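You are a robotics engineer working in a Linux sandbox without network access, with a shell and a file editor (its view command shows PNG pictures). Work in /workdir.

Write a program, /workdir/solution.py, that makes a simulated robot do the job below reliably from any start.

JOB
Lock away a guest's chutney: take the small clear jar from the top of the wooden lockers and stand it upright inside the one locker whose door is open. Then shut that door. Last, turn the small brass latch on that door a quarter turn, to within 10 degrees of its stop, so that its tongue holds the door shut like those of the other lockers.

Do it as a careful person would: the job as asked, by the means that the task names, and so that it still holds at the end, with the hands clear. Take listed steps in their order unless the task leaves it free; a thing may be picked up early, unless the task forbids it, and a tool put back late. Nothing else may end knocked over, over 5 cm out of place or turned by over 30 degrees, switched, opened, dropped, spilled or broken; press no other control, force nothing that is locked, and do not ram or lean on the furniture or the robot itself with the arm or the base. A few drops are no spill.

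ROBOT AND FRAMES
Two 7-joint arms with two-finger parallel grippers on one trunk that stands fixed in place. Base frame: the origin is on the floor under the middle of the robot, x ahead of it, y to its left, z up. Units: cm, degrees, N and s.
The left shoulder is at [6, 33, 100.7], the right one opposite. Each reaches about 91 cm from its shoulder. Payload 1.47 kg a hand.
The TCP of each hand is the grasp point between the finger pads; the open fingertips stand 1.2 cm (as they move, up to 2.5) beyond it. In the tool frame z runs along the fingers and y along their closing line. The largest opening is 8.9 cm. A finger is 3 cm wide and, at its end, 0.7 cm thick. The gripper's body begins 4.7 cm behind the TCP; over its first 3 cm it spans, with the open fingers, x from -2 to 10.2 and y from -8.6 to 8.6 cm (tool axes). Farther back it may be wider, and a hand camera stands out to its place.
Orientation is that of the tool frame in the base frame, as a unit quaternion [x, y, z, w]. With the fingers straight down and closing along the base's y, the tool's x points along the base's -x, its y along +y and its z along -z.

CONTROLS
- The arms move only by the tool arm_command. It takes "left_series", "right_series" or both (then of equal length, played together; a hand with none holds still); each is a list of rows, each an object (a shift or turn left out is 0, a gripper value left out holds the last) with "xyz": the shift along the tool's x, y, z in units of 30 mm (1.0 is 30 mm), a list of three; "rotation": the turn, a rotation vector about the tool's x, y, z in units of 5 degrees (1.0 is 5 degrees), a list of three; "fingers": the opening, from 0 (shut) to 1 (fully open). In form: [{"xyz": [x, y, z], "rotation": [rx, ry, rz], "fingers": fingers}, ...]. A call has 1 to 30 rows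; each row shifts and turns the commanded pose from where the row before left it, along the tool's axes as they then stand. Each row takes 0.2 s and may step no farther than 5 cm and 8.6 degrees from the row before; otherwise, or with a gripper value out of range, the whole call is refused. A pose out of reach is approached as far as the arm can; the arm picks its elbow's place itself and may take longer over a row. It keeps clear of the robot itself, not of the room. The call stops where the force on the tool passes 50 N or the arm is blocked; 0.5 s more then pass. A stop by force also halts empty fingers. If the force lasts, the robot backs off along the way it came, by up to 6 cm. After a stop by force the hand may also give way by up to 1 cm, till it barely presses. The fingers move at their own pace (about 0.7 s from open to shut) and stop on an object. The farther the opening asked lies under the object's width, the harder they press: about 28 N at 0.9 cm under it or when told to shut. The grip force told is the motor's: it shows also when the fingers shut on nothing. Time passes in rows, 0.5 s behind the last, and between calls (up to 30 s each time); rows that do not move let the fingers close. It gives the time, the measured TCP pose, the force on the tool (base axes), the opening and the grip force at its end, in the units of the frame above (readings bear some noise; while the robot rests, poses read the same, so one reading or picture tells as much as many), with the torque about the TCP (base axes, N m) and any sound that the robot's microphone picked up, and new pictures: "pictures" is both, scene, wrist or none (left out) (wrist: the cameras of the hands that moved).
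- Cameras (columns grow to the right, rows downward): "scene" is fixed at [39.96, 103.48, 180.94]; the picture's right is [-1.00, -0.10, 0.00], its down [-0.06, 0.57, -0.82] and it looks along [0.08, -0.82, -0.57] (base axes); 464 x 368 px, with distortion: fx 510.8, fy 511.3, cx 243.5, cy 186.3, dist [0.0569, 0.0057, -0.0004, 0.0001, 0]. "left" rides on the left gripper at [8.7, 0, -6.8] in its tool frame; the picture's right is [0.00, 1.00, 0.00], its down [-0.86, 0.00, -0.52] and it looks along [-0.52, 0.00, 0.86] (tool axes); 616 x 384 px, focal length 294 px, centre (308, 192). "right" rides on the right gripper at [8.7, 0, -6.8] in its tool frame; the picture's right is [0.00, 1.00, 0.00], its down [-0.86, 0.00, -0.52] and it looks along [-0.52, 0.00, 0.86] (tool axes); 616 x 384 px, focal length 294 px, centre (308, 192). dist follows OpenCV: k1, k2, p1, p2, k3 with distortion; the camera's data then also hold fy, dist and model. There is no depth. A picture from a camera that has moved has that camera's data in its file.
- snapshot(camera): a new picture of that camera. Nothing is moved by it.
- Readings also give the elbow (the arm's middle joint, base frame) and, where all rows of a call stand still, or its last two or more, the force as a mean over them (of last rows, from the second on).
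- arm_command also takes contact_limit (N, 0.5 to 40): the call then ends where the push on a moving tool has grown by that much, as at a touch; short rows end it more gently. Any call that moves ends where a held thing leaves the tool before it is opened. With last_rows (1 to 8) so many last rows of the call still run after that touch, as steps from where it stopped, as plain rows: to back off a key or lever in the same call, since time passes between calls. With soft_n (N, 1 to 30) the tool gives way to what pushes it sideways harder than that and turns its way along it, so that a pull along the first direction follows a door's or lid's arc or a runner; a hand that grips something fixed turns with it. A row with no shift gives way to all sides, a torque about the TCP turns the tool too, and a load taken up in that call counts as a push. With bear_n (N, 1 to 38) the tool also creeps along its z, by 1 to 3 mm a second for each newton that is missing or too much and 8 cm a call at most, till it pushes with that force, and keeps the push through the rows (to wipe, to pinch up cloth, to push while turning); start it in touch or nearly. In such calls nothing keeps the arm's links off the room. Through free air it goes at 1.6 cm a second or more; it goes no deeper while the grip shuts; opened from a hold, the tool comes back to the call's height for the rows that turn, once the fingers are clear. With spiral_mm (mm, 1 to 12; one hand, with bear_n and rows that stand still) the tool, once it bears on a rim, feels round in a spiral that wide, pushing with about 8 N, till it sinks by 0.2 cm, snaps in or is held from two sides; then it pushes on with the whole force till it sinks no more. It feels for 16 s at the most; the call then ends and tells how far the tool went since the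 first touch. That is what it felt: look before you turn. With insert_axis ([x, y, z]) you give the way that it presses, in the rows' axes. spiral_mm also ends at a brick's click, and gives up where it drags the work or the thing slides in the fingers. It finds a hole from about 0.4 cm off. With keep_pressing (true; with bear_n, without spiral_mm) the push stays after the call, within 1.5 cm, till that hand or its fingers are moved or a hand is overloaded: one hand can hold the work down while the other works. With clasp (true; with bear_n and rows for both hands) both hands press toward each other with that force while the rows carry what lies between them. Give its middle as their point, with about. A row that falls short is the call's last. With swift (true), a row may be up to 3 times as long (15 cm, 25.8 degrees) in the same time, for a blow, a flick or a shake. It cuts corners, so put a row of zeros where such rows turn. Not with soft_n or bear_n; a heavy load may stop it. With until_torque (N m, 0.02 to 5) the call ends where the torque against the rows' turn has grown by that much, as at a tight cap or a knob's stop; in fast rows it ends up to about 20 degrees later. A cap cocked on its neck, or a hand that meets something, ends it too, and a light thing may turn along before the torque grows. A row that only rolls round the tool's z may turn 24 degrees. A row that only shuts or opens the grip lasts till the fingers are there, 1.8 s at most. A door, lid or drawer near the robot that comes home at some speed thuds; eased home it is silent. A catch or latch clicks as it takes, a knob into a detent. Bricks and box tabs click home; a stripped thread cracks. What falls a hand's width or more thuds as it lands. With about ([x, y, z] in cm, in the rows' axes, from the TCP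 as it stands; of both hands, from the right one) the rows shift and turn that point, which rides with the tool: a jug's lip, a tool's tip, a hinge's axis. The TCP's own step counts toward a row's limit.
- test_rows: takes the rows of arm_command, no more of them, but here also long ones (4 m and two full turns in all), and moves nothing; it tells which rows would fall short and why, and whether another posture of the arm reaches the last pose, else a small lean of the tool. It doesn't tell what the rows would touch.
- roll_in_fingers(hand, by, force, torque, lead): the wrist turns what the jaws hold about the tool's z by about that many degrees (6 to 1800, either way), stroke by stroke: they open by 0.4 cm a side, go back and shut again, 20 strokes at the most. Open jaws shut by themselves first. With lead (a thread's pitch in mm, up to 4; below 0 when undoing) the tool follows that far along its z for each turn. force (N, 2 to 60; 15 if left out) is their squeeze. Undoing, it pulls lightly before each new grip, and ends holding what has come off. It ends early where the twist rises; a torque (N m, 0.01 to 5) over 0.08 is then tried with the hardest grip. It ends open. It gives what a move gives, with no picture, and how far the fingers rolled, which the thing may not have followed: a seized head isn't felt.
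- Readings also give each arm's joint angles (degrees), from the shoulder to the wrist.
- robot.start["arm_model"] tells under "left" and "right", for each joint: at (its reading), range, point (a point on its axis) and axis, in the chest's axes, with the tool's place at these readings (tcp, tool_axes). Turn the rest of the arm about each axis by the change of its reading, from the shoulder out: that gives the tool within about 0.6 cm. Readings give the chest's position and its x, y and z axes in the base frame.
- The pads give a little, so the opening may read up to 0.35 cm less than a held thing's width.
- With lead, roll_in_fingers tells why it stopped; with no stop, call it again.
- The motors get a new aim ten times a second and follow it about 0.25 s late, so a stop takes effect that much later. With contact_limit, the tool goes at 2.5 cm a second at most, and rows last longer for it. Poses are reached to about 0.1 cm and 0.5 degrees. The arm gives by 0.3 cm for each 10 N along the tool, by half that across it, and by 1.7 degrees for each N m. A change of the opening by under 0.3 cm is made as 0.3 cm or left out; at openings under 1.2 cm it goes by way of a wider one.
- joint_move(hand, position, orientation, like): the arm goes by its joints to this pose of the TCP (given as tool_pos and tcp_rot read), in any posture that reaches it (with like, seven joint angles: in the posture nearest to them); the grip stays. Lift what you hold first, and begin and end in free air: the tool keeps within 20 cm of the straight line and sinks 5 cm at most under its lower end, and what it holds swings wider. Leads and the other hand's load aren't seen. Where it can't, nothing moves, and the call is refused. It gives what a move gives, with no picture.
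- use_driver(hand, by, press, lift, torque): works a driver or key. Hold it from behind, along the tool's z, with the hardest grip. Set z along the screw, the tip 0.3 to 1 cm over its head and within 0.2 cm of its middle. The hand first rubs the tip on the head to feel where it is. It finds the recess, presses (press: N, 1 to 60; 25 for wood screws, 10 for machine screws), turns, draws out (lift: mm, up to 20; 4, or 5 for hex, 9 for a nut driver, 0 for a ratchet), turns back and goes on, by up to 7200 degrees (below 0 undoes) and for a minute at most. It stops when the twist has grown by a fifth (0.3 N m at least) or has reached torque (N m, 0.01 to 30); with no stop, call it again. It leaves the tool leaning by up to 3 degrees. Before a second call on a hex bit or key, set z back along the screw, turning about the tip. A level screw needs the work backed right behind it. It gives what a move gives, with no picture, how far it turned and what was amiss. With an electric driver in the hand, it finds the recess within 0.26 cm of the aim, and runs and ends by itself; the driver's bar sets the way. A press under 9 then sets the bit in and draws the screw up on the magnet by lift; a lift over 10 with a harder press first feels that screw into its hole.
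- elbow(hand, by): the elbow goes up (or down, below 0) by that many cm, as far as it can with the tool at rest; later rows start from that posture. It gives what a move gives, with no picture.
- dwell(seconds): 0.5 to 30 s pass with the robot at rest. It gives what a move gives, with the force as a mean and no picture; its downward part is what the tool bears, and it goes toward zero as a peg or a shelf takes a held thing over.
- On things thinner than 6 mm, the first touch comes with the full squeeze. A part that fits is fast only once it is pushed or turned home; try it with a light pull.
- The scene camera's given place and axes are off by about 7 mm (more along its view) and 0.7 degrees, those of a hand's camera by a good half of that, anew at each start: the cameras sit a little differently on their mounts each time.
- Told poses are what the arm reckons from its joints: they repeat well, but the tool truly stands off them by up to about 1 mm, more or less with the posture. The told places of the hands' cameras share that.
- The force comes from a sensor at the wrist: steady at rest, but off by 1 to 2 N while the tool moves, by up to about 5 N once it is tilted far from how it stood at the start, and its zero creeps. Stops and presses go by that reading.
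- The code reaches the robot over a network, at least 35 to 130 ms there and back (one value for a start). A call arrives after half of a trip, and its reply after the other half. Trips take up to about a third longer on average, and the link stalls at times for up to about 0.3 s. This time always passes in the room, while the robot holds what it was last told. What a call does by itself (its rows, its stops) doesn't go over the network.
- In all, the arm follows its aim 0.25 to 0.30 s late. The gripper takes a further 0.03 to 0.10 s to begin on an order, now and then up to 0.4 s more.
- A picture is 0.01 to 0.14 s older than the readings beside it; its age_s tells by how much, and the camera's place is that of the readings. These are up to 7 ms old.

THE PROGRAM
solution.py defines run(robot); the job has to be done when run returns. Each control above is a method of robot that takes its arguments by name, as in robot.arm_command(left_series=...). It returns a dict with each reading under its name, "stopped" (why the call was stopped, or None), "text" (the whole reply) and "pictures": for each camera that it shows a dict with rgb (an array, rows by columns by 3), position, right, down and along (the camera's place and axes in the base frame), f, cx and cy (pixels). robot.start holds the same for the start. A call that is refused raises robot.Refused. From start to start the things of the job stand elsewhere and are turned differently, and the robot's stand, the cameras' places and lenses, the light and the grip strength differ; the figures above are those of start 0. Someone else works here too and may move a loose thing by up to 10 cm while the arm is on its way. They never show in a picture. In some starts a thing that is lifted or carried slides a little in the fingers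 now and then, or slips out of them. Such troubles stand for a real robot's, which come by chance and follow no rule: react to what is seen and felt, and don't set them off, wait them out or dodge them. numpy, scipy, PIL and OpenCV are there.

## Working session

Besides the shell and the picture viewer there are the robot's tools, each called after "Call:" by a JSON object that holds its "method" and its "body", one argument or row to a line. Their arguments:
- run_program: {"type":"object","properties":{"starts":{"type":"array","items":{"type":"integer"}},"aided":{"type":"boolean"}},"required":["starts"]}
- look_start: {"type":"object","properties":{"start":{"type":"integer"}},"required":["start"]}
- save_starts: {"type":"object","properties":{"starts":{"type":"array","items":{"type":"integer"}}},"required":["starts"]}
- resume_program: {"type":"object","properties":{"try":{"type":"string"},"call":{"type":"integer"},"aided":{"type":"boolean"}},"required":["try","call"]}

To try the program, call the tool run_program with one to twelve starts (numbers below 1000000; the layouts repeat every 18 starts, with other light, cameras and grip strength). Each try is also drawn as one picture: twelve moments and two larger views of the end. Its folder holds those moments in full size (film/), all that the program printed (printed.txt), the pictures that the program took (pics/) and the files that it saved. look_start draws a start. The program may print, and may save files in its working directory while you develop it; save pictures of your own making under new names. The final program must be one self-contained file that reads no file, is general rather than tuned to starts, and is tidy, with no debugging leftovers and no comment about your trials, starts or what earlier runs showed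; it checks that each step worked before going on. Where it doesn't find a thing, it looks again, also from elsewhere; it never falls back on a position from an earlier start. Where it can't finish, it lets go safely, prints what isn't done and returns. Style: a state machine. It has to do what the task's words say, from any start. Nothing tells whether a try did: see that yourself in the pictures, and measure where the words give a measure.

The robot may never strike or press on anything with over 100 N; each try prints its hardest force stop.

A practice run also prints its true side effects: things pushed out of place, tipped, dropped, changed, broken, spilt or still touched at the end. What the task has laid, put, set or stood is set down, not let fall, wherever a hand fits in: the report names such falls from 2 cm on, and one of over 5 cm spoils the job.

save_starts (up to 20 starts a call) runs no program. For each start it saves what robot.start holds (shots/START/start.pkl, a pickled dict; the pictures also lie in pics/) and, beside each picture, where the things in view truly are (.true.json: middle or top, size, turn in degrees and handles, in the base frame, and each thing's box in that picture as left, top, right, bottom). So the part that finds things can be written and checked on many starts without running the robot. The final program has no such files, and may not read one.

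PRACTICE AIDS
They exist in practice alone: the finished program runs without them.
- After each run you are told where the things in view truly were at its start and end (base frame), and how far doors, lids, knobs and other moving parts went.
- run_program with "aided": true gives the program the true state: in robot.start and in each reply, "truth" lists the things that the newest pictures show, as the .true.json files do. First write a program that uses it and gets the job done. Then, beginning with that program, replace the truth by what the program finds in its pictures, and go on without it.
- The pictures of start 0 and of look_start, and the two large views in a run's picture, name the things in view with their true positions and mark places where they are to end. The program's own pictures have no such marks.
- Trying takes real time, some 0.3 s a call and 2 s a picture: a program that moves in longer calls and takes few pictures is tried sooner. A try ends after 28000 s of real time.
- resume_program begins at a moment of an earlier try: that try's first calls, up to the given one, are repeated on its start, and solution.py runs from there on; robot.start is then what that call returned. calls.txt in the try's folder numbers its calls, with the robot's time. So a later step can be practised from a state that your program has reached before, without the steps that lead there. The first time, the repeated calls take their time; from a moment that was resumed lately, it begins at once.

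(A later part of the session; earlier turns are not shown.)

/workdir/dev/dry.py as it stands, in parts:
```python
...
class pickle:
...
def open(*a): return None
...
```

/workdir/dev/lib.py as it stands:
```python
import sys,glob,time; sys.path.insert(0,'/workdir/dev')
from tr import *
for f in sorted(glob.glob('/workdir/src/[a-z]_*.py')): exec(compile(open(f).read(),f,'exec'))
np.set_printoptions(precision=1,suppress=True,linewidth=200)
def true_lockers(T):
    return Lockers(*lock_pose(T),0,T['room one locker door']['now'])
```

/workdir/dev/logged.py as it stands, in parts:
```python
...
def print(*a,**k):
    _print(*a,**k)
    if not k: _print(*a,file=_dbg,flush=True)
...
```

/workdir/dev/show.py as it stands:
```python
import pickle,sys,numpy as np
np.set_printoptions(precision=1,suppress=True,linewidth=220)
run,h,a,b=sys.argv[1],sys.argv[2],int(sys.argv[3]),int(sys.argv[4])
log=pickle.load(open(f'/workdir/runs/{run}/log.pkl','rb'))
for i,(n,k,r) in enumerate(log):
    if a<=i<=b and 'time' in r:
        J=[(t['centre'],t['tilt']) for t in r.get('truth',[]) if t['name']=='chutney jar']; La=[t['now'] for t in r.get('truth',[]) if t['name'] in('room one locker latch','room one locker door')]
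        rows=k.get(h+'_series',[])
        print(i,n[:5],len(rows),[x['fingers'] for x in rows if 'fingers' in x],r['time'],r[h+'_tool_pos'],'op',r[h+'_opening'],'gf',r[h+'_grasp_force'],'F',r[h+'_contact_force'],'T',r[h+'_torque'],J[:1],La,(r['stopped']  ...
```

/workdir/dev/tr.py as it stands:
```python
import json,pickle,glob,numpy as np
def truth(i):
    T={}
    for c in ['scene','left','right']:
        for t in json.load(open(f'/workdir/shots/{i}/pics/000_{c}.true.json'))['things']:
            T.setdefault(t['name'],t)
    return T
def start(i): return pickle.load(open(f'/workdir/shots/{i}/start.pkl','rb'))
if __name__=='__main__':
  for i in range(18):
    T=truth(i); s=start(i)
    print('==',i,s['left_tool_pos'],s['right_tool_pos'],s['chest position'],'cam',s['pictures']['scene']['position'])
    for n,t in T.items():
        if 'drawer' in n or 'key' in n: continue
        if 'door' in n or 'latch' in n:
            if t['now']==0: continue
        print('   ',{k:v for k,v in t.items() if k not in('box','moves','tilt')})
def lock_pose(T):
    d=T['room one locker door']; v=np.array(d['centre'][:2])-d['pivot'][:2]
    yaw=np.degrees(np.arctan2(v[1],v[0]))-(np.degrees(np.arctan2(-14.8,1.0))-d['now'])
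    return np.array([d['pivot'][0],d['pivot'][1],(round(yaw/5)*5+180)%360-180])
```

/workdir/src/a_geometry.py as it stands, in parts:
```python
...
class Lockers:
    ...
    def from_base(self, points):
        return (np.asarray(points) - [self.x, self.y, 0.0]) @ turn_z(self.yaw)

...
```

View /workdir/runs/016_start24/film.png

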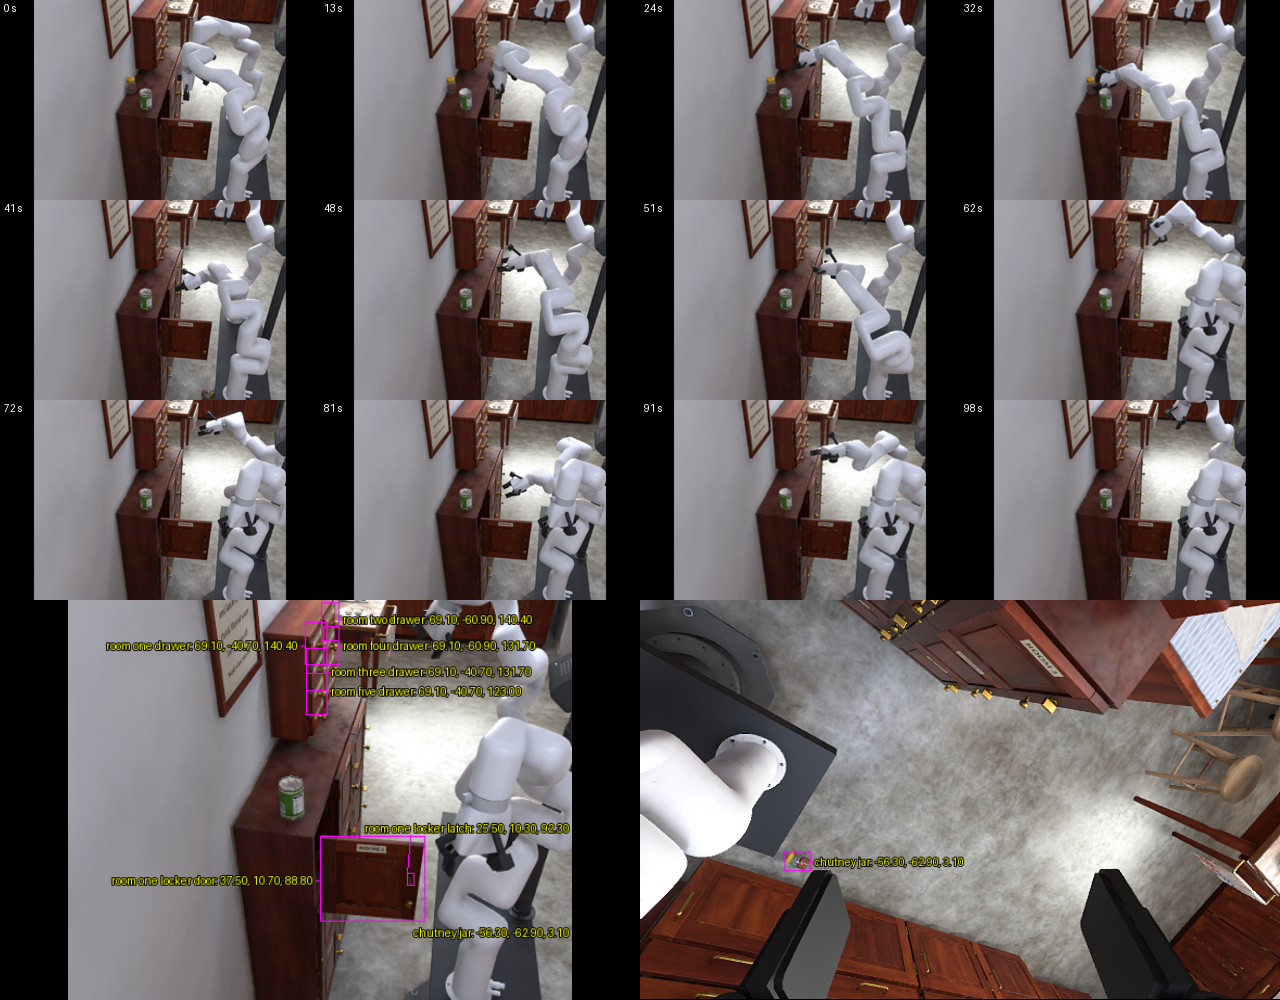

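```bash
cd /workdir; cat > dev/slips.py <<'P'
exec(open('/workdir/dev/lib.py').read())
import pickle
np.set_printoptions(precision=1,suppress=True)
for run in sorted(glob.glob(sys.argv[1])):
    try: log=pickle.load(open(run+'/log.pkl','rb'))
    except Exception: continue
    if 'truth' not in log[0][2]: continue
    T=true_lockers({t['name']:t for t in log[0][2]['truth']}); last=log[0][2]; held=None; lines=[]
    for i,(n,k,r) in enumerate(log):
        if 'left_opening' not in r or n!='arm_command':
            if 'left_opening' in r: last=r
            continue
        h='left' if 'left_series' in k else 'right'; J=[t for t in r.get('truth',[]) if t['name']=='chutney jar']
        f=[x['fingers'] for x in k[h+'_series'] if 'fingers' in x]
        p=T.from_base(r[h+'_tool_pos']); j=T.from_base(J[0]['centre']) if J else None
        if f and f[0]>0: held=None
        elif f and r[h+'_opening']>4 and held is None: held=(r['time'],p[2]-j[2]); 
        elif held and j is not None:
            d=p[2]-j[2]-held[1]
            if abs(d)>0.35 or r[h+'_opening']<4 or r[h+'_grasp_force']<20:
                lines.append(f"  {i} t+{last['time']-held[0]:.1f}..{r['time']-held[0]:.1f} rows {len(k[h+'_series'])} {T.from_base(last[h+'_tool_pos'])}->{p} slid {d:.1f} jar {j-[0,0,4.9]} tilt {J[0]['tilt']} op {r[h+'_opening']} gf {r[h+'_grasp_force']} {(r['stopped'] or '')[11:60]} {r.get('heard','')}")
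                held=(held[0],p[2]-j[2]) if r[h+'_opening']>4 else None
        last=r
    if lines: print(run[5:]); print('\n'.join(lines))
P
python3 dev/slips.py 'runs/01[013456]*'; ls -d runs/01[013456]* | wc -l; python3 - <<'P'
import pickle
log=pickle.load(open('/workdir/runs/016_start24/log.pkl','rb'))
print(log[32][2]['text'][-700:])
P
```

```text
010_start0
  30 t+5.4..9.6 rows 18 [ -6.8 -46.3 116.8]->[ -7.  -15.7 109.3] slid 0.6 jar [ -6.6 -15.7 103.1] tilt 1 op 6.08 gf 27.3  
010_start2
  25 t+1.0..2.4 rows 3 [  9.3 -25.2 114.2]->[  7.2 -27.2 117.5] slid 5.5 jar [  8.6 -25.8 106.4] tilt 1 op 5.15 gf 27.2 row 3 (right hand): the held thing left the tool; 
011_start15
  27 t+2.4..6.7 rows 18 [ 15.  -34.  116.4]->[ -7.  -46.2 116.2] slid 0.4 jar [ -6.6 -46.4 109.2] tilt 1 op 6.12 gf 27.4  
  29 t+6.7..11.1 rows 18 [ -7.  -46.2 116.2]->[ -7.1 -17.5 110.5] slid 0.4 jar [ -6.6 -17.5 103.1] tilt 1 op 6.12 gf 27.9  
  31 t+11.1..15.2 rows 17 [ -7.1 -17.5 110.5]->[ -7.  -17.5  85.9] slid 1.0 jar [ -6.5 -17.5  77.5] tilt 1 op 6.12 gf 27.3  
  33 t+15.2..18.9 rows 15 [ -7.  -17.5  85.9]->[ 13.2 -16.3  85.3] slid 2.2 jar [ 13.6 -15.9  74.7] tilt 5 op 5.28 gf 27.8  
013_start16
  27 t+3.0..4.7 rows 12 [ 14.5 -20.9 114.3]->[  6.2 -27.9 113.9] slid 4.0 jar [ 12.  -23.1 105.6] tilt 0 op 0.0 gf 16.6 row 5 (right hand): the held thing left the tool; 
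013_start17
  65 t+7.9..9.7 rows 5 [ -7.2 -16.3  83. ]->[ 11.9 -15.   81. ] slid 1.2 jar [ 12.4 -15.   75.4] tilt 2 op 6.12 gf 0.4  
  82 t+13.6..20.4 rows 30 [-21.4   8.5 106.3]->[-16.  -12.5 103. ] slid 2.1 jar [-15.5 -11.7  93.6] tilt 12 op 5.23 gf 26.4  
013_start6
  24 t+0.0..0.9 rows 1 [ 23.2 -22.4 110.8]->[ 23.2 -22.5 113.8] slid -0.0 jar [ 23.9 -22.3 108.6] tilt 0 op 6.16 gf 19.9  
  26 t+0.9..3.0 rows 3 [ 23.2 -22.5 113.8]->[ 20.2 -22.8 114. ] slid 0.0 jar [ 20.9 -22.7 108.7] tilt 0 op 6.16 gf 19.7  
  30 t+6.1..10.0 rows 12 [ -7.2 -26.7 113.9]->[ -7.1 -17.4  83.9] slid -0.1 jar [ -6.5 -17.2  78.7] tilt 0 op 6.16 gf 19.5  
  32 t+10.0..12.4 rows 5 [ -7.1 -17.4  83.9]->[  9.9 -15.7  81.8] slid 0.0 jar [ 10.6 -15.5  76.6] tilt 0 op 6.16 gf 19.9  
  35 t+12.4..16.3 rows 17 [  9.9 -15.7  81.8]->[  9.9 -15.7  78.8] slid 0.0 jar [ 10.6 -15.5  73.6] tilt 0 op 6.16 gf 19.7 row 15 (right hand): the force on the tool change 
013_start7
  25 t+0.0..1.0 rows 1 [ 16.9 -33.1 109.7]->[ 16.9 -32.9 112.7] slid 3.0 jar [ 17.5 -32.9 105.6] tilt 0 op 6.12 gf 27.9  
  59 t+7.5..9.4 rows 5 [ -7.1 -16.   83.2]->[ 12.4 -15.   81.1] slid 0.7 jar [ 12.7 -14.8  75.9] tilt 1 op 6.12 gf 26.6  
015_start29
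  25 t+0.8..2.7 rows 3 [  6.6 -35.2 112.6]->[  3.6 -34.4 115.1] slid 5.4 jar [  5.1 -34.8 105.7] tilt 2 op 5.24 gf 20.1 row 3 (right hand): the held thing left the tool; 
  68 t+4.2..7.4 rows 12 [ -7.2 -28.3 113.1]->[ -7.1 -15.9  82.7] slid 0.5 jar [ -6.6 -15.9  78.1] tilt 3 op 6.12 gf 20.8  
  70 t+7.4..9.9 rows 5 [ -7.1 -15.9  82.7]->[ 12.1 -16.1  80.8] slid 0.5 jar [ 12.4 -16.1  75.7] tilt 5 op 6.12 gf 20.7  
015_start33
  68 t+1.0..2.4 rows 3 [  8.9 -35.8 113.9]->[  6.3 -34.1 115.8] slid 4.9 jar [  7.7 -35.1 105.6] tilt 0 op 5.15 gf 24.3 row 3 (left hand): the held thing left the tool;  
  100 t+4.0..7.0 rows 12 [ -7.1 -26.7 116.1]->[ -6.9 -16.7  84.2] slid 0.6 jar [ -6.4 -16.8  78. ] tilt 2 op 6.11 gf 25.8  
  102 t+7.0..9.1 rows 5 [ -6.9 -16.7  84.2]->[  9.9 -18.6  82.2] slid 2.4 jar [  8.7 -18.4  73.6] tilt 0 op 5.15 gf 25.4 row 5 (left hand): the held thing left the tool;  
015_start36
  25 t+0.0..0.8 rows 1 [ 13.5 -31.5 109.7]->[ 13.4 -31.5 112.6] slid 2.8 jar [ 14.8 -31.4 105.7] tilt 3 op 6.14 gf 0.7  
016_start19
  44 t+0.0..0.9 rows 1 [ 20.6 -33.8 110. ]->[ 20.5 -33.8 112.9] slid 0.0 jar [ 21.1 -33.8 108.5] tilt 0 op 6.11 gf 19.7  
  46 t+0.9..2.5 rows 3 [ 20.5 -33.8 112.9]->[ 17.7 -32.9 114. ] slid 0.5 jar [ 18.3 -32.9 109.2] tilt 2 op 6.11 gf 19.6  
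  48 t+2.5..4.6 rows 7 [ 17.7 -32.9 114. ]->[ -7.  -22.8 114.5] slid 0.0 jar [ -6.4 -22.7 109.6] tilt 2 op 6.11 gf 19.9  
  52 t+7.8..9.7 rows 5 [ -7.1 -16.1  83.1]->[ 13.2 -13.7  80.9] slid 0.3 jar [ 13.7 -13.4  75.7] tilt 4 op 6.11 gf 19.6  
016_start20
  31 t+4.0..6.2 rows 6 [  6.  -23.8 113.2]->[ -7.3 -10.7 113.3] slid 0.6 jar [ -6.7 -10.7 108.6] tilt 2 op 6.12 gf 28.0  
  35 t+9.5..11.4 rows 5 [ -7.2 -15.3  82.6]->[ 11.8 -13.3  80.7] slid 0.4 jar [ 12.3 -13.2  75.6] tilt 3 op 6.12 gf 28.1  
016_start24
  32 t+2.3..5.5 rows 12 [ 20.2 -22.5 112.9]->[ -7.2 -21.2 113. ] slid 105.8 jar [-35.7 -26.5   2.9] tilt 97 op 0.0 gf 22.3 row 12 (left hand): the held thing left the tool; thud, thud
38
orce: 22.3
left_joint angles: [86.2, 6.8, -20.2, 101.8, -63.3, 74.7, 103.2]
left_elbow: [8.41, 24.79, 129.2]
right_tool_pos: [26.38, -50.08, 140.68]
right_tcp_rot: [0.627, 0.76, -0.001, 0.174]
right_contact_force: [0.0, 0.3, 0.3]
right_torque: [-0.04, 0.03, -0.04]
right_opening: 8.87
right_grasp_force: 0.0
right_joint angles: [-40.6, -19.9, 0.2, 59.8, 0.4, 120.0, -141.1]
right_elbow: [2.2, -29.68, 129.99]
left joints allow a turn about the tool's z of: [270.0, -70.0]
chest position: [0.0, 0.01, 100.71]
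chest axes: [[1.0, 0.0, 0.0], [0.0, 1.0, -0.0002], [0.0, 0.0002, 1.0]]
heard: thud, thud
stopped in row 12 (left hand): the held thing left the tool; the commanded pose is now the measured one
```

```bash
cd /workdir; python3 dev/show.py 016_start27 right 88 104 | cut -c1-190;  python3 dev/show.py 016_start27 right 128 147 | cut -c1-190; python3 dev/show.py 016_start25 right 108 135 | grep -v dwell| cut -c1-190
```

```text
88 arm_c 12 [] 132.1 [54.08, 26.02, 92.33] op 2.96 gf 0.1 F [-0.7, 0.0, 0.0] T [-0.04, 0.04, 0.01] [([71.4, 37.1, 78.5], 0)] [-0.0, 90.0] 
89 dwell 0 [] 133.2 [54.06, 26.03, 92.36] op 2.96 gf 0.1 F [-0.5, 0.1, -0.1] T [-0.04, 0.03, -0.02] [([71.4, 37.1, 78.5], 0)] [-0.0, 90.0] 
90 arm_c 4 [0.0] 135.0 [53.91, 26.24, 92.36] op 0.67 gf 27.8 F [0.2, 4.4, 0.5] T [-0.04, 0.1, 0.06] [([71.4, 37.1, 78.5], 0)] [0.3, 90.0] 
91 dwell 0 [] 136.1 [53.92, 26.24, 92.36] op 0.67 gf 28.4 F [0.2, 4.5, 0.4] T [-0.04, 0.09, 0.05] [([71.4, 37.1, 78.5], 0)] [0.3, 90.0] 
92 arm_c 5 [] 137.7 [53.87, 26.21, 92.37] op 0.67 gf 27.3 F [-0.5, 2.9, 0.0] T [-0.01, -0.04, 0.12] [([71.4, 37.1, 78.5], 0)] [0.4, 76.2] 
93 dwell 0 [] 138.8 [53.87, 26.21, 92.37] op 0.67 gf 27.8 F [-0.2, 3.1, 0.0] T [-0.03, -0.03, 0.11] [([71.4, 37.1, 78.5], 0)] [0.4, 76.1] 
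94 arm_c 5 [] 140.4 [53.93, 26.16, 92.4] op 0.67 gf 27.8 F [0.2, 4.2, 0.2] T [-0.01, 0.03, 0.05] [([71.4, 37.1, 78.5], 0)] [0.3, 61.9] 
95 dwell 0 [] 141.4 [53.93, 26.16, 92.4] op 0.67 gf 28.5 F [0.4, 4.1, 0.0] T [-0.04, -0.01, 0.07] [([71.4, 37.1, 78.5], 0)] [0.3, 61.8] 
96 arm_c 5 [] 142.4 [53.95, 26.16, 92.41] op 0.7 gf 27.8 F [0.2, 1.3, 0.0] T [0.05, 0.04, 0.05] [([71.4, 37.1, 78.5], 0)] [0.2, 60.7] stopped in row 2 (right hand): the torque grew by the am
97 dwell 0 [] 143.5 [53.95, 26.17, 92.4] op 0.67 gf 28.1 F [-0.1, 0.2, 0.1] T [0.01, 0.03, 0.04] [([71.4, 37.1, 78.5], 0)] [0.2, 60.7] 
98 arm_c 18 [] 144.4 [53.95, 26.16, 92.4] op 0.7 gf 27.7 F [-0.2, 0.0, 0.1] T [0.02, 0.06, 0.03] [([71.4, 37.1, 78.5], 0)] [0.2, 60.7] stopped in row 2 (right hand): the torque grew by the a
99 dwell 0 [] 145.5 [53.95, 26.16, 92.4] op 0.7 gf 27.5 F [-0.2, 0.2, 0.1] T [0.0, 0.07, -0.01] [([71.4, 37.1, 78.5], 0)] [0.2, 60.7] 
100 arm_c 22 [] 146.5 [53.95, 26.16, 92.4] op 0.7 gf 27.7 F [-0.1, -0.2, -0.1] T [0.05, 0.04, 0.02] [([71.4, 37.1, 78.5], 0)] [0.2, 60.7] stopped in row 3 (right hand): the torque grew by th
101 arm_c 4 [0.33707865168539325] 148.1 [53.95, 26.17, 92.41] op 2.96 gf 0.0 F [-0.1, -0.2, -0.1] T [-0.04, 0.03, 0.03] [([71.4, 37.1, 78.5], 0)] [0.2, 60.7] 
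102 arm_c 6 [] 149.9 [48.65, 26.07, 92.29] op 2.96 gf 0.1 F [0.1, -0.2, 0.1] T [-0.04, 0.04, 0.03] [([71.4, 37.1, 78.5], 0)] [0.2, 60.7] 
104 arm_c 4 [0.5573033707865168] 151.8 [48.67, 26.06, 92.28] op 4.96 gf 0.0 F [0.0, 0.1, -0.2] T [-0.04, 0.0, -0.02] [([71.4, 37.1, 78.5], 0)] [0.2, 60.7] 
129 arm_c 13 [] 197.5 [53.83, 26.07, 92.5] op 3.0 gf 0.0 F [-0.6, 0.0, -0.2] T [-0.05, 0.02, 0.0] [([71.4, 37.1, 78.5], 0)] [-0.0, 60.7] 
130 dwell 0 [] 198.6 [53.85, 26.05, 92.52] op 3.0 gf 0.0 F [-0.4, 0.0, 0.2] T [-0.04, 0.07, 0.0] [([71.4, 37.1, 78.5], 0)] [-0.0, 60.7] 
131 arm_c 4 [0.0] 200.2 [53.77, 26.18, 92.43] op 0.67 gf 28.2 F [0.1, 3.0, 0.1] T [-0.06, 0.05, -0.01] [([71.4, 37.1, 78.5], 0)] [0.2, 57.2] 
132 dwell 0 [] 201.3 [53.76, 26.18, 92.43] op 0.67 gf 28.3 F [0.0, 2.7, 0.1] T [-0.06, 0.07, 0.02] [([71.4, 37.1, 78.5], 0)] [0.2, 57.2] 
133 arm_c 5 [] 202.9 [53.77, 26.15, 92.46] op 0.67 gf 28.3 F [-0.4, 2.3, 0.0] T [-0.02, -0.01, 0.23] [([71.4, 37.1, 78.5], 0)] [0.2, 43.1] 
134 dwell 0 [] 204.0 [53.77, 26.15, 92.46] op 0.67 gf 28.0 F [-0.9, 2.5, 0.1] T [-0.04, 0.01, 0.22] [([71.4, 37.1, 78.5], 0)] [0.2, 43.1] 
135 arm_c 5 [] 205.6 [53.78, 26.13, 92.49] op 0.67 gf 28.0 F [-0.9, 2.2, -0.1] T [-0.02, -0.04, 0.28] [([71.4, 37.1, 78.5], 0)] [0.1, 28.6] 
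136 dwell 0 [] 206.6 [53.78, 26.13, 92.49] op 0.67 gf 28.1 F [-0.7, 2.4, 0.1] T [-0.04, 0.01, 0.27] [([71.4, 37.1, 78.5], 0)] [0.1, 28.6] 
137 arm_c 5 [] 208.2 [53.83, 26.12, 92.52] op 0.67 gf 28.2 F [-0.8, 3.2, 0.0] T [-0.02, 0.07, 0.22] [([71.4, 37.1, 78.5], 0)] [0.0, 15.2] 
138 dwell 0 [] 209.3 [53.82, 26.12, 92.52] op 0.67 gf 27.6 F [-1.2, 3.0, 0.1] T [-0.02, 0.08, 0.24] [([71.4, 37.1, 78.5], 0)] [0.1, 15.2] 
139 arm_c 6 [] 211.1 [53.81, 26.13, 92.52] op 0.67 gf 28.9 F [-1.0, 3.3, 0.0] T [-0.01, 0.02, 0.26] [([71.4, 37.1, 78.5], 0)] [0.1, 10.1] 
140 dwell 0 [] 212.2 [53.81, 26.13, 92.52] op 0.67 gf 28.1 F [-1.1, 3.1, 0.1] T [-0.03, 0.08, 0.26] [([71.4, 37.1, 78.5], 0)] [0.1, 10.1] 
141 arm_c 5 [] 213.8 [53.85, 26.14, 92.55] op 0.67 gf 28.0 F [-1.3, -0.2, -0.1] T [-0.04, 0.05, 0.28] [([71.4, 37.1, 78.5], 0)] [0.0, 5.1] 
142 dwell 0 [] 214.9 [53.83, 26.14, 92.55] op 0.67 gf 28.4 F [-1.5, -1.3, 0.1] T [-0.04, 0.06, 0.3] [([71.4, 37.1, 78.5], 0)] [0.0, 5.0] 
143 arm_c 5 [] 216.5 [53.8, 26.15, 92.56] op 0.67 gf 27.4 F [-1.3, 2.2, 0.2] T [0.03, 0.1, 0.29] [([71.4, 37.1, 78.5], 0)] [0.1, -0.0] 
144 dwell 0 [] 217.6 [53.8, 26.15, 92.56] op 0.67 gf 27.9 F [-1.1, 2.2, 0.1] T [0.03, 0.08, 0.29] [([71.4, 37.1, 78.5], 0)] [0.1, -0.0] 
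145 arm_c 5 [] 218.4 [53.84, 26.14, 92.56] op 0.7 gf 28.0 F [-0.7, 1.9, 0.0] T [0.0, 0.07, 0.07] [([71.4, 37.1, 78.5], 0)] [0.0, 0.0] stopped in row 2 (right hand): the torque grew by the am
146 arm_c 4 [0.33707865168539325] 220.2 [53.84, 26.14, 92.56] op 2.96 gf 0.1 F [-0.3, -0.1, -0.3] T [-0.05, -0.01, 0.01] [([71.4, 37.1, 78.5], 0)] [0.0, -0.0] 
147 arm_c 6 [] 222.1 [48.46, 25.98, 92.62] op 2.96 gf 0.0 F [-0.5, -0.1, 0.4] T [-0.05, 0.09, 0.0] [([71.4, 37.1, 78.5], 0)] [0.0, -0.0] 
108 arm_c 4 [] 156.0 [54.65, -17.45, 92.31] op 3.04 gf 0.1 F [-1.0, -1.4, 0.8] T [0.08, 0.06, 0.25] [([76.3, -23.2, 78.5], 0)] [-0.0, 90.0] 
110 arm_c 13 [] 159.4 [56.81, -19.74, 92.5] op 3.04 gf 0.1 F [-1.2, -1.1, 1.0] T [0.11, 0.08, 0.23] [([76.3, -23.2, 78.5], 0)] [-0.0, 90.0] 
112 arm_c 4 [0.0] 162.2 [56.82, -19.71, 92.5] op 0.68 gf 21.8 F [0.2, 0.8, 0.9] T [0.08, 0.08, 0.3] [([76.3, -23.2, 78.5], 0)] [-0.0, 90.0] 
114 arm_c 5 [] 164.9 [56.81, -19.72, 92.49] op 0.68 gf 22.4 F [0.3, 1.2, 1.3] T [0.11, 0.04, 0.3] [([76.3, -23.2, 78.5], 0)] [-0.0, 76.2] 
116 arm_c 5 [] 167.5 [56.79, -19.75, 92.5] op 0.68 gf 21.7 F [-0.5, 0.1, 1.0] T [0.07, 0.02, 0.29] [([76.3, -23.2, 78.5], 0)] [-0.0, 62.1] 
118 arm_c 5 [] 170.1 [56.79, -19.75, 92.52] op 0.68 gf 21.9 F [-0.4, 0.3, 1.2] T [0.07, 0.03, 0.26] [([76.3, -23.2, 78.5], 0)] [-0.0, 48.3] 
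120 arm_c 5 [] 172.7 [56.78, -19.76, 92.52] op 0.68 gf 22.1 F [-1.0, -1.0, 0.9] T [0.06, 0.06, 0.25] [([76.3, -23.2, 78.5], 0)] [-0.0, 34.0] 
122 arm_c 5 [] 175.3 [56.77, -19.76, 92.54] op 0.68 gf 22.0 F [-1.5, -1.0, 3.5] T [-0.03, -0.03, 0.32] [([76.3, -23.2, 78.5], 0)] [0.0, 20.1] 
124 arm_c 5 [] 177.9 [56.74, -19.77, 92.56] op 0.68 gf 22.6 F [-1.2, -1.7, 0.8] T [0.02, -0.03, 0.32] [([76.3, -23.2, 78.5], 0)] [0.0, 6.2] 
126 arm_c 5 [] 180.6 [56.74, -19.77, 92.56] op 0.68 gf 22.0 F [-1.5, -1.5, 0.5] T [0.1, 0.06, 0.3] [([76.3, -23.2, 78.5], 0)] [0.0, 1.1] 
128 arm_c 5 [] 182.7 [56.74, -19.77, 92.56] op 0.72 gf 22.6 F [-1.0, -1.1, 0.3] T [0.06, 0.01, 0.24] [([76.3, -23.2, 78.5], 0)] [0.0, 0.0] stopped in row 3 (right hand): the torque grew by t
129 arm_c 4 [0.33707865168539325] 184.3 [56.74, -19.77, 92.56] op 3.0 gf 0.2 F [-1.1, -1.0, 0.3] T [0.02, 0.02, 0.22] [([76.3, -23.2, 78.5], 0)] [0.0, 0.0] 
130 arm_c 7 [] 186.4 [51.85, -14.8, 92.52] op 2.96 gf 0.1 F [-1.2, -1.4, 0.8] T [0.08, 0.05, 0.27] [([76.3, -23.2, 78.5], 0)] [0.0, 0.0] 
132 arm_c 4 [] 188.4 [48.62, -12.25, 92.56] op 3.0 gf 0.0 F [-1.1, -1.5, 0.7] T [0.07, 0.06, 0.27] [([76.3, -23.2, 78.5], 0)] [0.0, 0.0] 
133 joint 0 [] 190.2 [52.94, -6.64, 103.97] op 2.96 gf 0.2 F [-1.4, -1.4, 0.5] T [0.05, 0.05, 0.28] [([76.3, -23.2, 78.5], 0)] [0.0, 0.0] 
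134 joint 0 [] 191.2 [55.87, -4.75, 116.85] op 2.96 gf 0.0 F [-1.6, -1.5, 0.8] T [0.05, 0.07, 0.32] [([76.3, -23.2, 78.5], 0)] [0.0, 0.0] 
135 joint 0 [] 192.2 [57.96, -6.96, 129.27] op 2.96 gf 0.1 F [-1.6, -1.3, 0.6] T [0.02, 0.09, 0.29] [([76.3, -23.2, 78.5], 0)] [0.0, 0.0] 
```

```bash
cd /workdir; ls; wc -l src/*.py; cat dev/build.sh; cat /tmp/m1.txt | tail -80; ps aux | grep moved | head
```

```text
dev
pics
runs
shots
solution.py
src
src_v1
start0
  225 src/a_geometry.py
  192 src/b_planning.py
  229 src/c_paths.py
  243 src/d_vision.py
  126 src/d_wthings.py
   89 src/e_body.py
  350 src/f_job.py
 1454 total
#!/bin/bash
cd /workdir; python3 - "$@" <<'P'
import glob,sys,re
s='\n\n\n'.join(open(f).read().strip('\n') for f in sorted(glob.glob('src/[a-z]_*.py')))+'\n'
if not sys.argv[1:]: s=re.sub(r'(?m)^ *DBG\(.*\n','',s)
for extra in sys.argv[1:]: s+=open(extra).read()
open('solution.py','w').write(s); compile(s,'s','exec'); print(len(s.splitlines()),'lines')
P
2 [ 17.9 -26.9] (14.6, -3) stow8.9/1.2l 5s
17 [ 17.7 -13.4] (14.6, -2.6) stow8.9/1.2r 5s
6 [ 16.6 -23.4] (10.7, -9) stow8.9/1.2r 5s
11 [ 14.9 -32.2] (22.6, -9.5) stow8.9/1.2r 6s
13 [  9.1 -30.2] (14.6, -14.1) stow8.9/1.2r 5s
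15 [  8.7 -37.1] (14.6, -22) stow8.9/1.2l 5s
0 [ 17.8 -39.1] (15, -19) NOPLAN 20s
2 [ 10.9 -30.6] (14.6, -3) stow8.9/1.2l 14s
9 [ 14.8 -26.7] (7.3, -9) stow8.9/1.2l 4s
14 [  5.4 -29.6] (23.9, -9.3) stow8.9/1.2r 5s
15 [ 16.2 -30.5] (14.6, -22) shift7.2/1.2l stow8.9/1.2l 12s
11 [ 12.9 -36.6] (22.6, -9.5) stow8.9/1.2r 12s
0 [ 19.8 -35.8] (15, -19) stow8.9/1.2r 13s
8 [ 12.9 -23. ] (22, -9.3) stow8.9/1.2l 8s
1 [ 22.8 -15.9] (11.2, -9) shift7.2/1.2l stow8.9/1.2l 14s
11 [  9.5 -26.4] (22.6, -9.5) stow8.9/1.2r 8s
5 [ 14.3 -26.3] (23, -9.5) stow8.9/1.2r 8s
1 [ 17.9 -20. ] (11.2, -9) stow8.9/1.2r 8s
0 [ 20.5 -31.2] (15, -19) stow8.9/1.2r 4s
12 [ 16.5 -30.6] (14.6, -22.6) shift7.2/1.2r stow8.9/1.2r 16s
6 [ 17.5 -16.2] (10.7, -9) stow8.9/1.2r 6s
11 [ 13.5 -35.4] (22.6, -9.5) stow8.9/1.2r 7s
2 [ 15.1 -22. ] (14.6, -3) stow8.9/1.2r 7s
4 [  9.6 -39.1] (14.6, -21.1) stow8.9/1.2r 6s
13 [  9.3 -21.7] (14.6, -14.1) stow8.9/1.2r 5s
2 [  5.8 -31.1] (14.6, -3) stow8.9/1.2r 5s
3 [  8.9 -30.1] (14.8, -22.3) stow8.9/1.2r 8s
10 [ 16.3 -18.7] (14.6, -6.4) stow8.9/1.2r 5s
0 [ 22.9 -33. ] (15, -19) stow8.9/1.2r 3s
3 [  5.9 -41. ] (14.8, -22.3) stow8.9/1.2r 6s
17 [ 23.4 -13.1] (14.6, -2.6) stow8.9/1.2r 5s
12 [ 16.3 -33.3] (14.6, -22.6) stow8.9/1.2r 4s
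3 [ 20.  -36.6] (14.8, -22.3) stow8.9/1.2r 3s
8 [  8.4 -21.8] (22, -9.3) stow8.9/1.2l 5s
12 [ 14.3 -38.8] (14.6, -22.6) stow8.9/1.2r 5s
3 [  9.1 -40.5] (14.8, -22.3) stow8.9/1.2r 6s
17 [17.6 -9.8] (14.6, -2.6) stow8.9/1.2r 3s
13 [ 16.5 -34.5] (14.6, -14.1) stow8.9/1.2l 5s
5 [ 10.8 -29.1] (23, -9.5) stow8.9/1.2r 7s
15 [ 17.4 -31.1] (14.6, -22) shift7.2/1.2l stow8.9/1.2l 13s
16 [  8.2 -20.4] (11.3, -9) stow8.9/1.2r 6s
17 [ 20.4 -14.2] (14.6, -2.6) stow8.9/1.2l 5s
10 [ 14.3 -23.2] (14.6, -6.4) stow8.9/1.2l 6s
2 [  8.2 -31. ] (14.6, -3) stow8.9/1.2l 6s
7 [ 23.  -31.5] (22.1, -9.3) stow8.9/1.2r 4s
2 [ 12.2 -17.6] (14.6, -3) stow8.9/1.2r 6s
5 [ 21.1 -23.7] (23, -9.5) stow8.9/1.2r 5s
8 [ 10.9 -22.6] (22, -9.3) stow8.9/1.2l 4s
11 [ 12.  -37.2] (22.6, -9.5) stow8.9/1.2r 6s
15 [ 22.4 -31.9] (14.6, -22) shift7.2/1.2l stow8.9/1.2l 12s
2 [  8.9 -18.4] (14.6, -3) stow8.9/1.2r 6s
1 [ 17.9 -31.2] (11.2, -9) stow8.9/1.2l 5s
8 [12.3 -8.8] (22, -9.3) stow8.9/1.2l 4s
0 [ 19.6 -30.8] (15, -19) stow8.9/1.2r 3s
3 [  7.4 -31.8] (14.8, -22.3) stow8.9/1.2r 6s
3 [ 22.8 -34.3] (14.8, -22.3) stow8.9/1.2r 3s
14 [ 14.4 -29.2] (23.9, -9.3) stow8.9/1.2r 5s
1 [ 22.7 -31.4] (11.2, -9) stow8.9/1.2r 4s
17 [ 20.  -11.1] (14.6, -2.6) stow8.9/1.2r 4s
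2 [ 15.1 -20. ] (14.6, -3) stow8.9/1.2r 5s
17 [ 18.5 -13.2] (14.6, -2.6) stow8.9/1.2r 5s
1 [ 18.5 -32.1] (11.2, -9) stow8.9/1.2l 4s
15 [ 22.7 -35.7] (14.6, -22) stow8.9/1.2l 3s
2 [ 17.5 -26.6] (14.6, -3) stow8.9/1.2l 5s
17 [17.  -9.8] (14.6, -2.6) stow8.9/1.2r 4s
17 [ 19.5 -11.5] (14.6, -2.6) stow8.9/1.2r 4s
9 [ 20.7 -34.4] (7.3, -9) stow8.9/1.2l 3s
7 [ 12.7 -35.9] (22.1, -9.3) stow8.9/1.2r 5s
3 [ 15.1 -30. ] (14.8, -22.3) stow8.9/0.5r 16s
0 [ 19.2 -32. ] (15, -19) stow8.9/1.2r 4s
5 [ 19.3 -18.2] (23, -9.5) stow8.9/1.2r 5s
6 [ 15.8 -26.3] (10.7, -9) stow8.9/1.2r 5s
3 [  6.1 -35.2] (14.8, -22.3) stow8.9/1.2r 7s
4 [ 11.5 -35.2] (14.6, -21.1) stow8.9/1.2r 6s
1 [ 19.6 -29.7] (11.2, -9) stow8.9/1.2r 5s
14 [ 14.5 -36.4] (23.9, -9.3) stow8.9/1.2r 5s
9 [  6.8 -24.1] (7.3, -9) stow8.9/1.2l 5s
14 [  8.6 -27.6] (23.9, -9.3) stow8.9/1.2r 6s
13 [  9.7 -30.8] (14.6, -14.1) stow8.9/1.2l 6s
6 [ 19.4 -27.4] (10.7, -9) stow8.9/1.2l 5s
agent     4535  0.0  0.0   4320  2620 ?        S    20:08   0:00 grep moved
```

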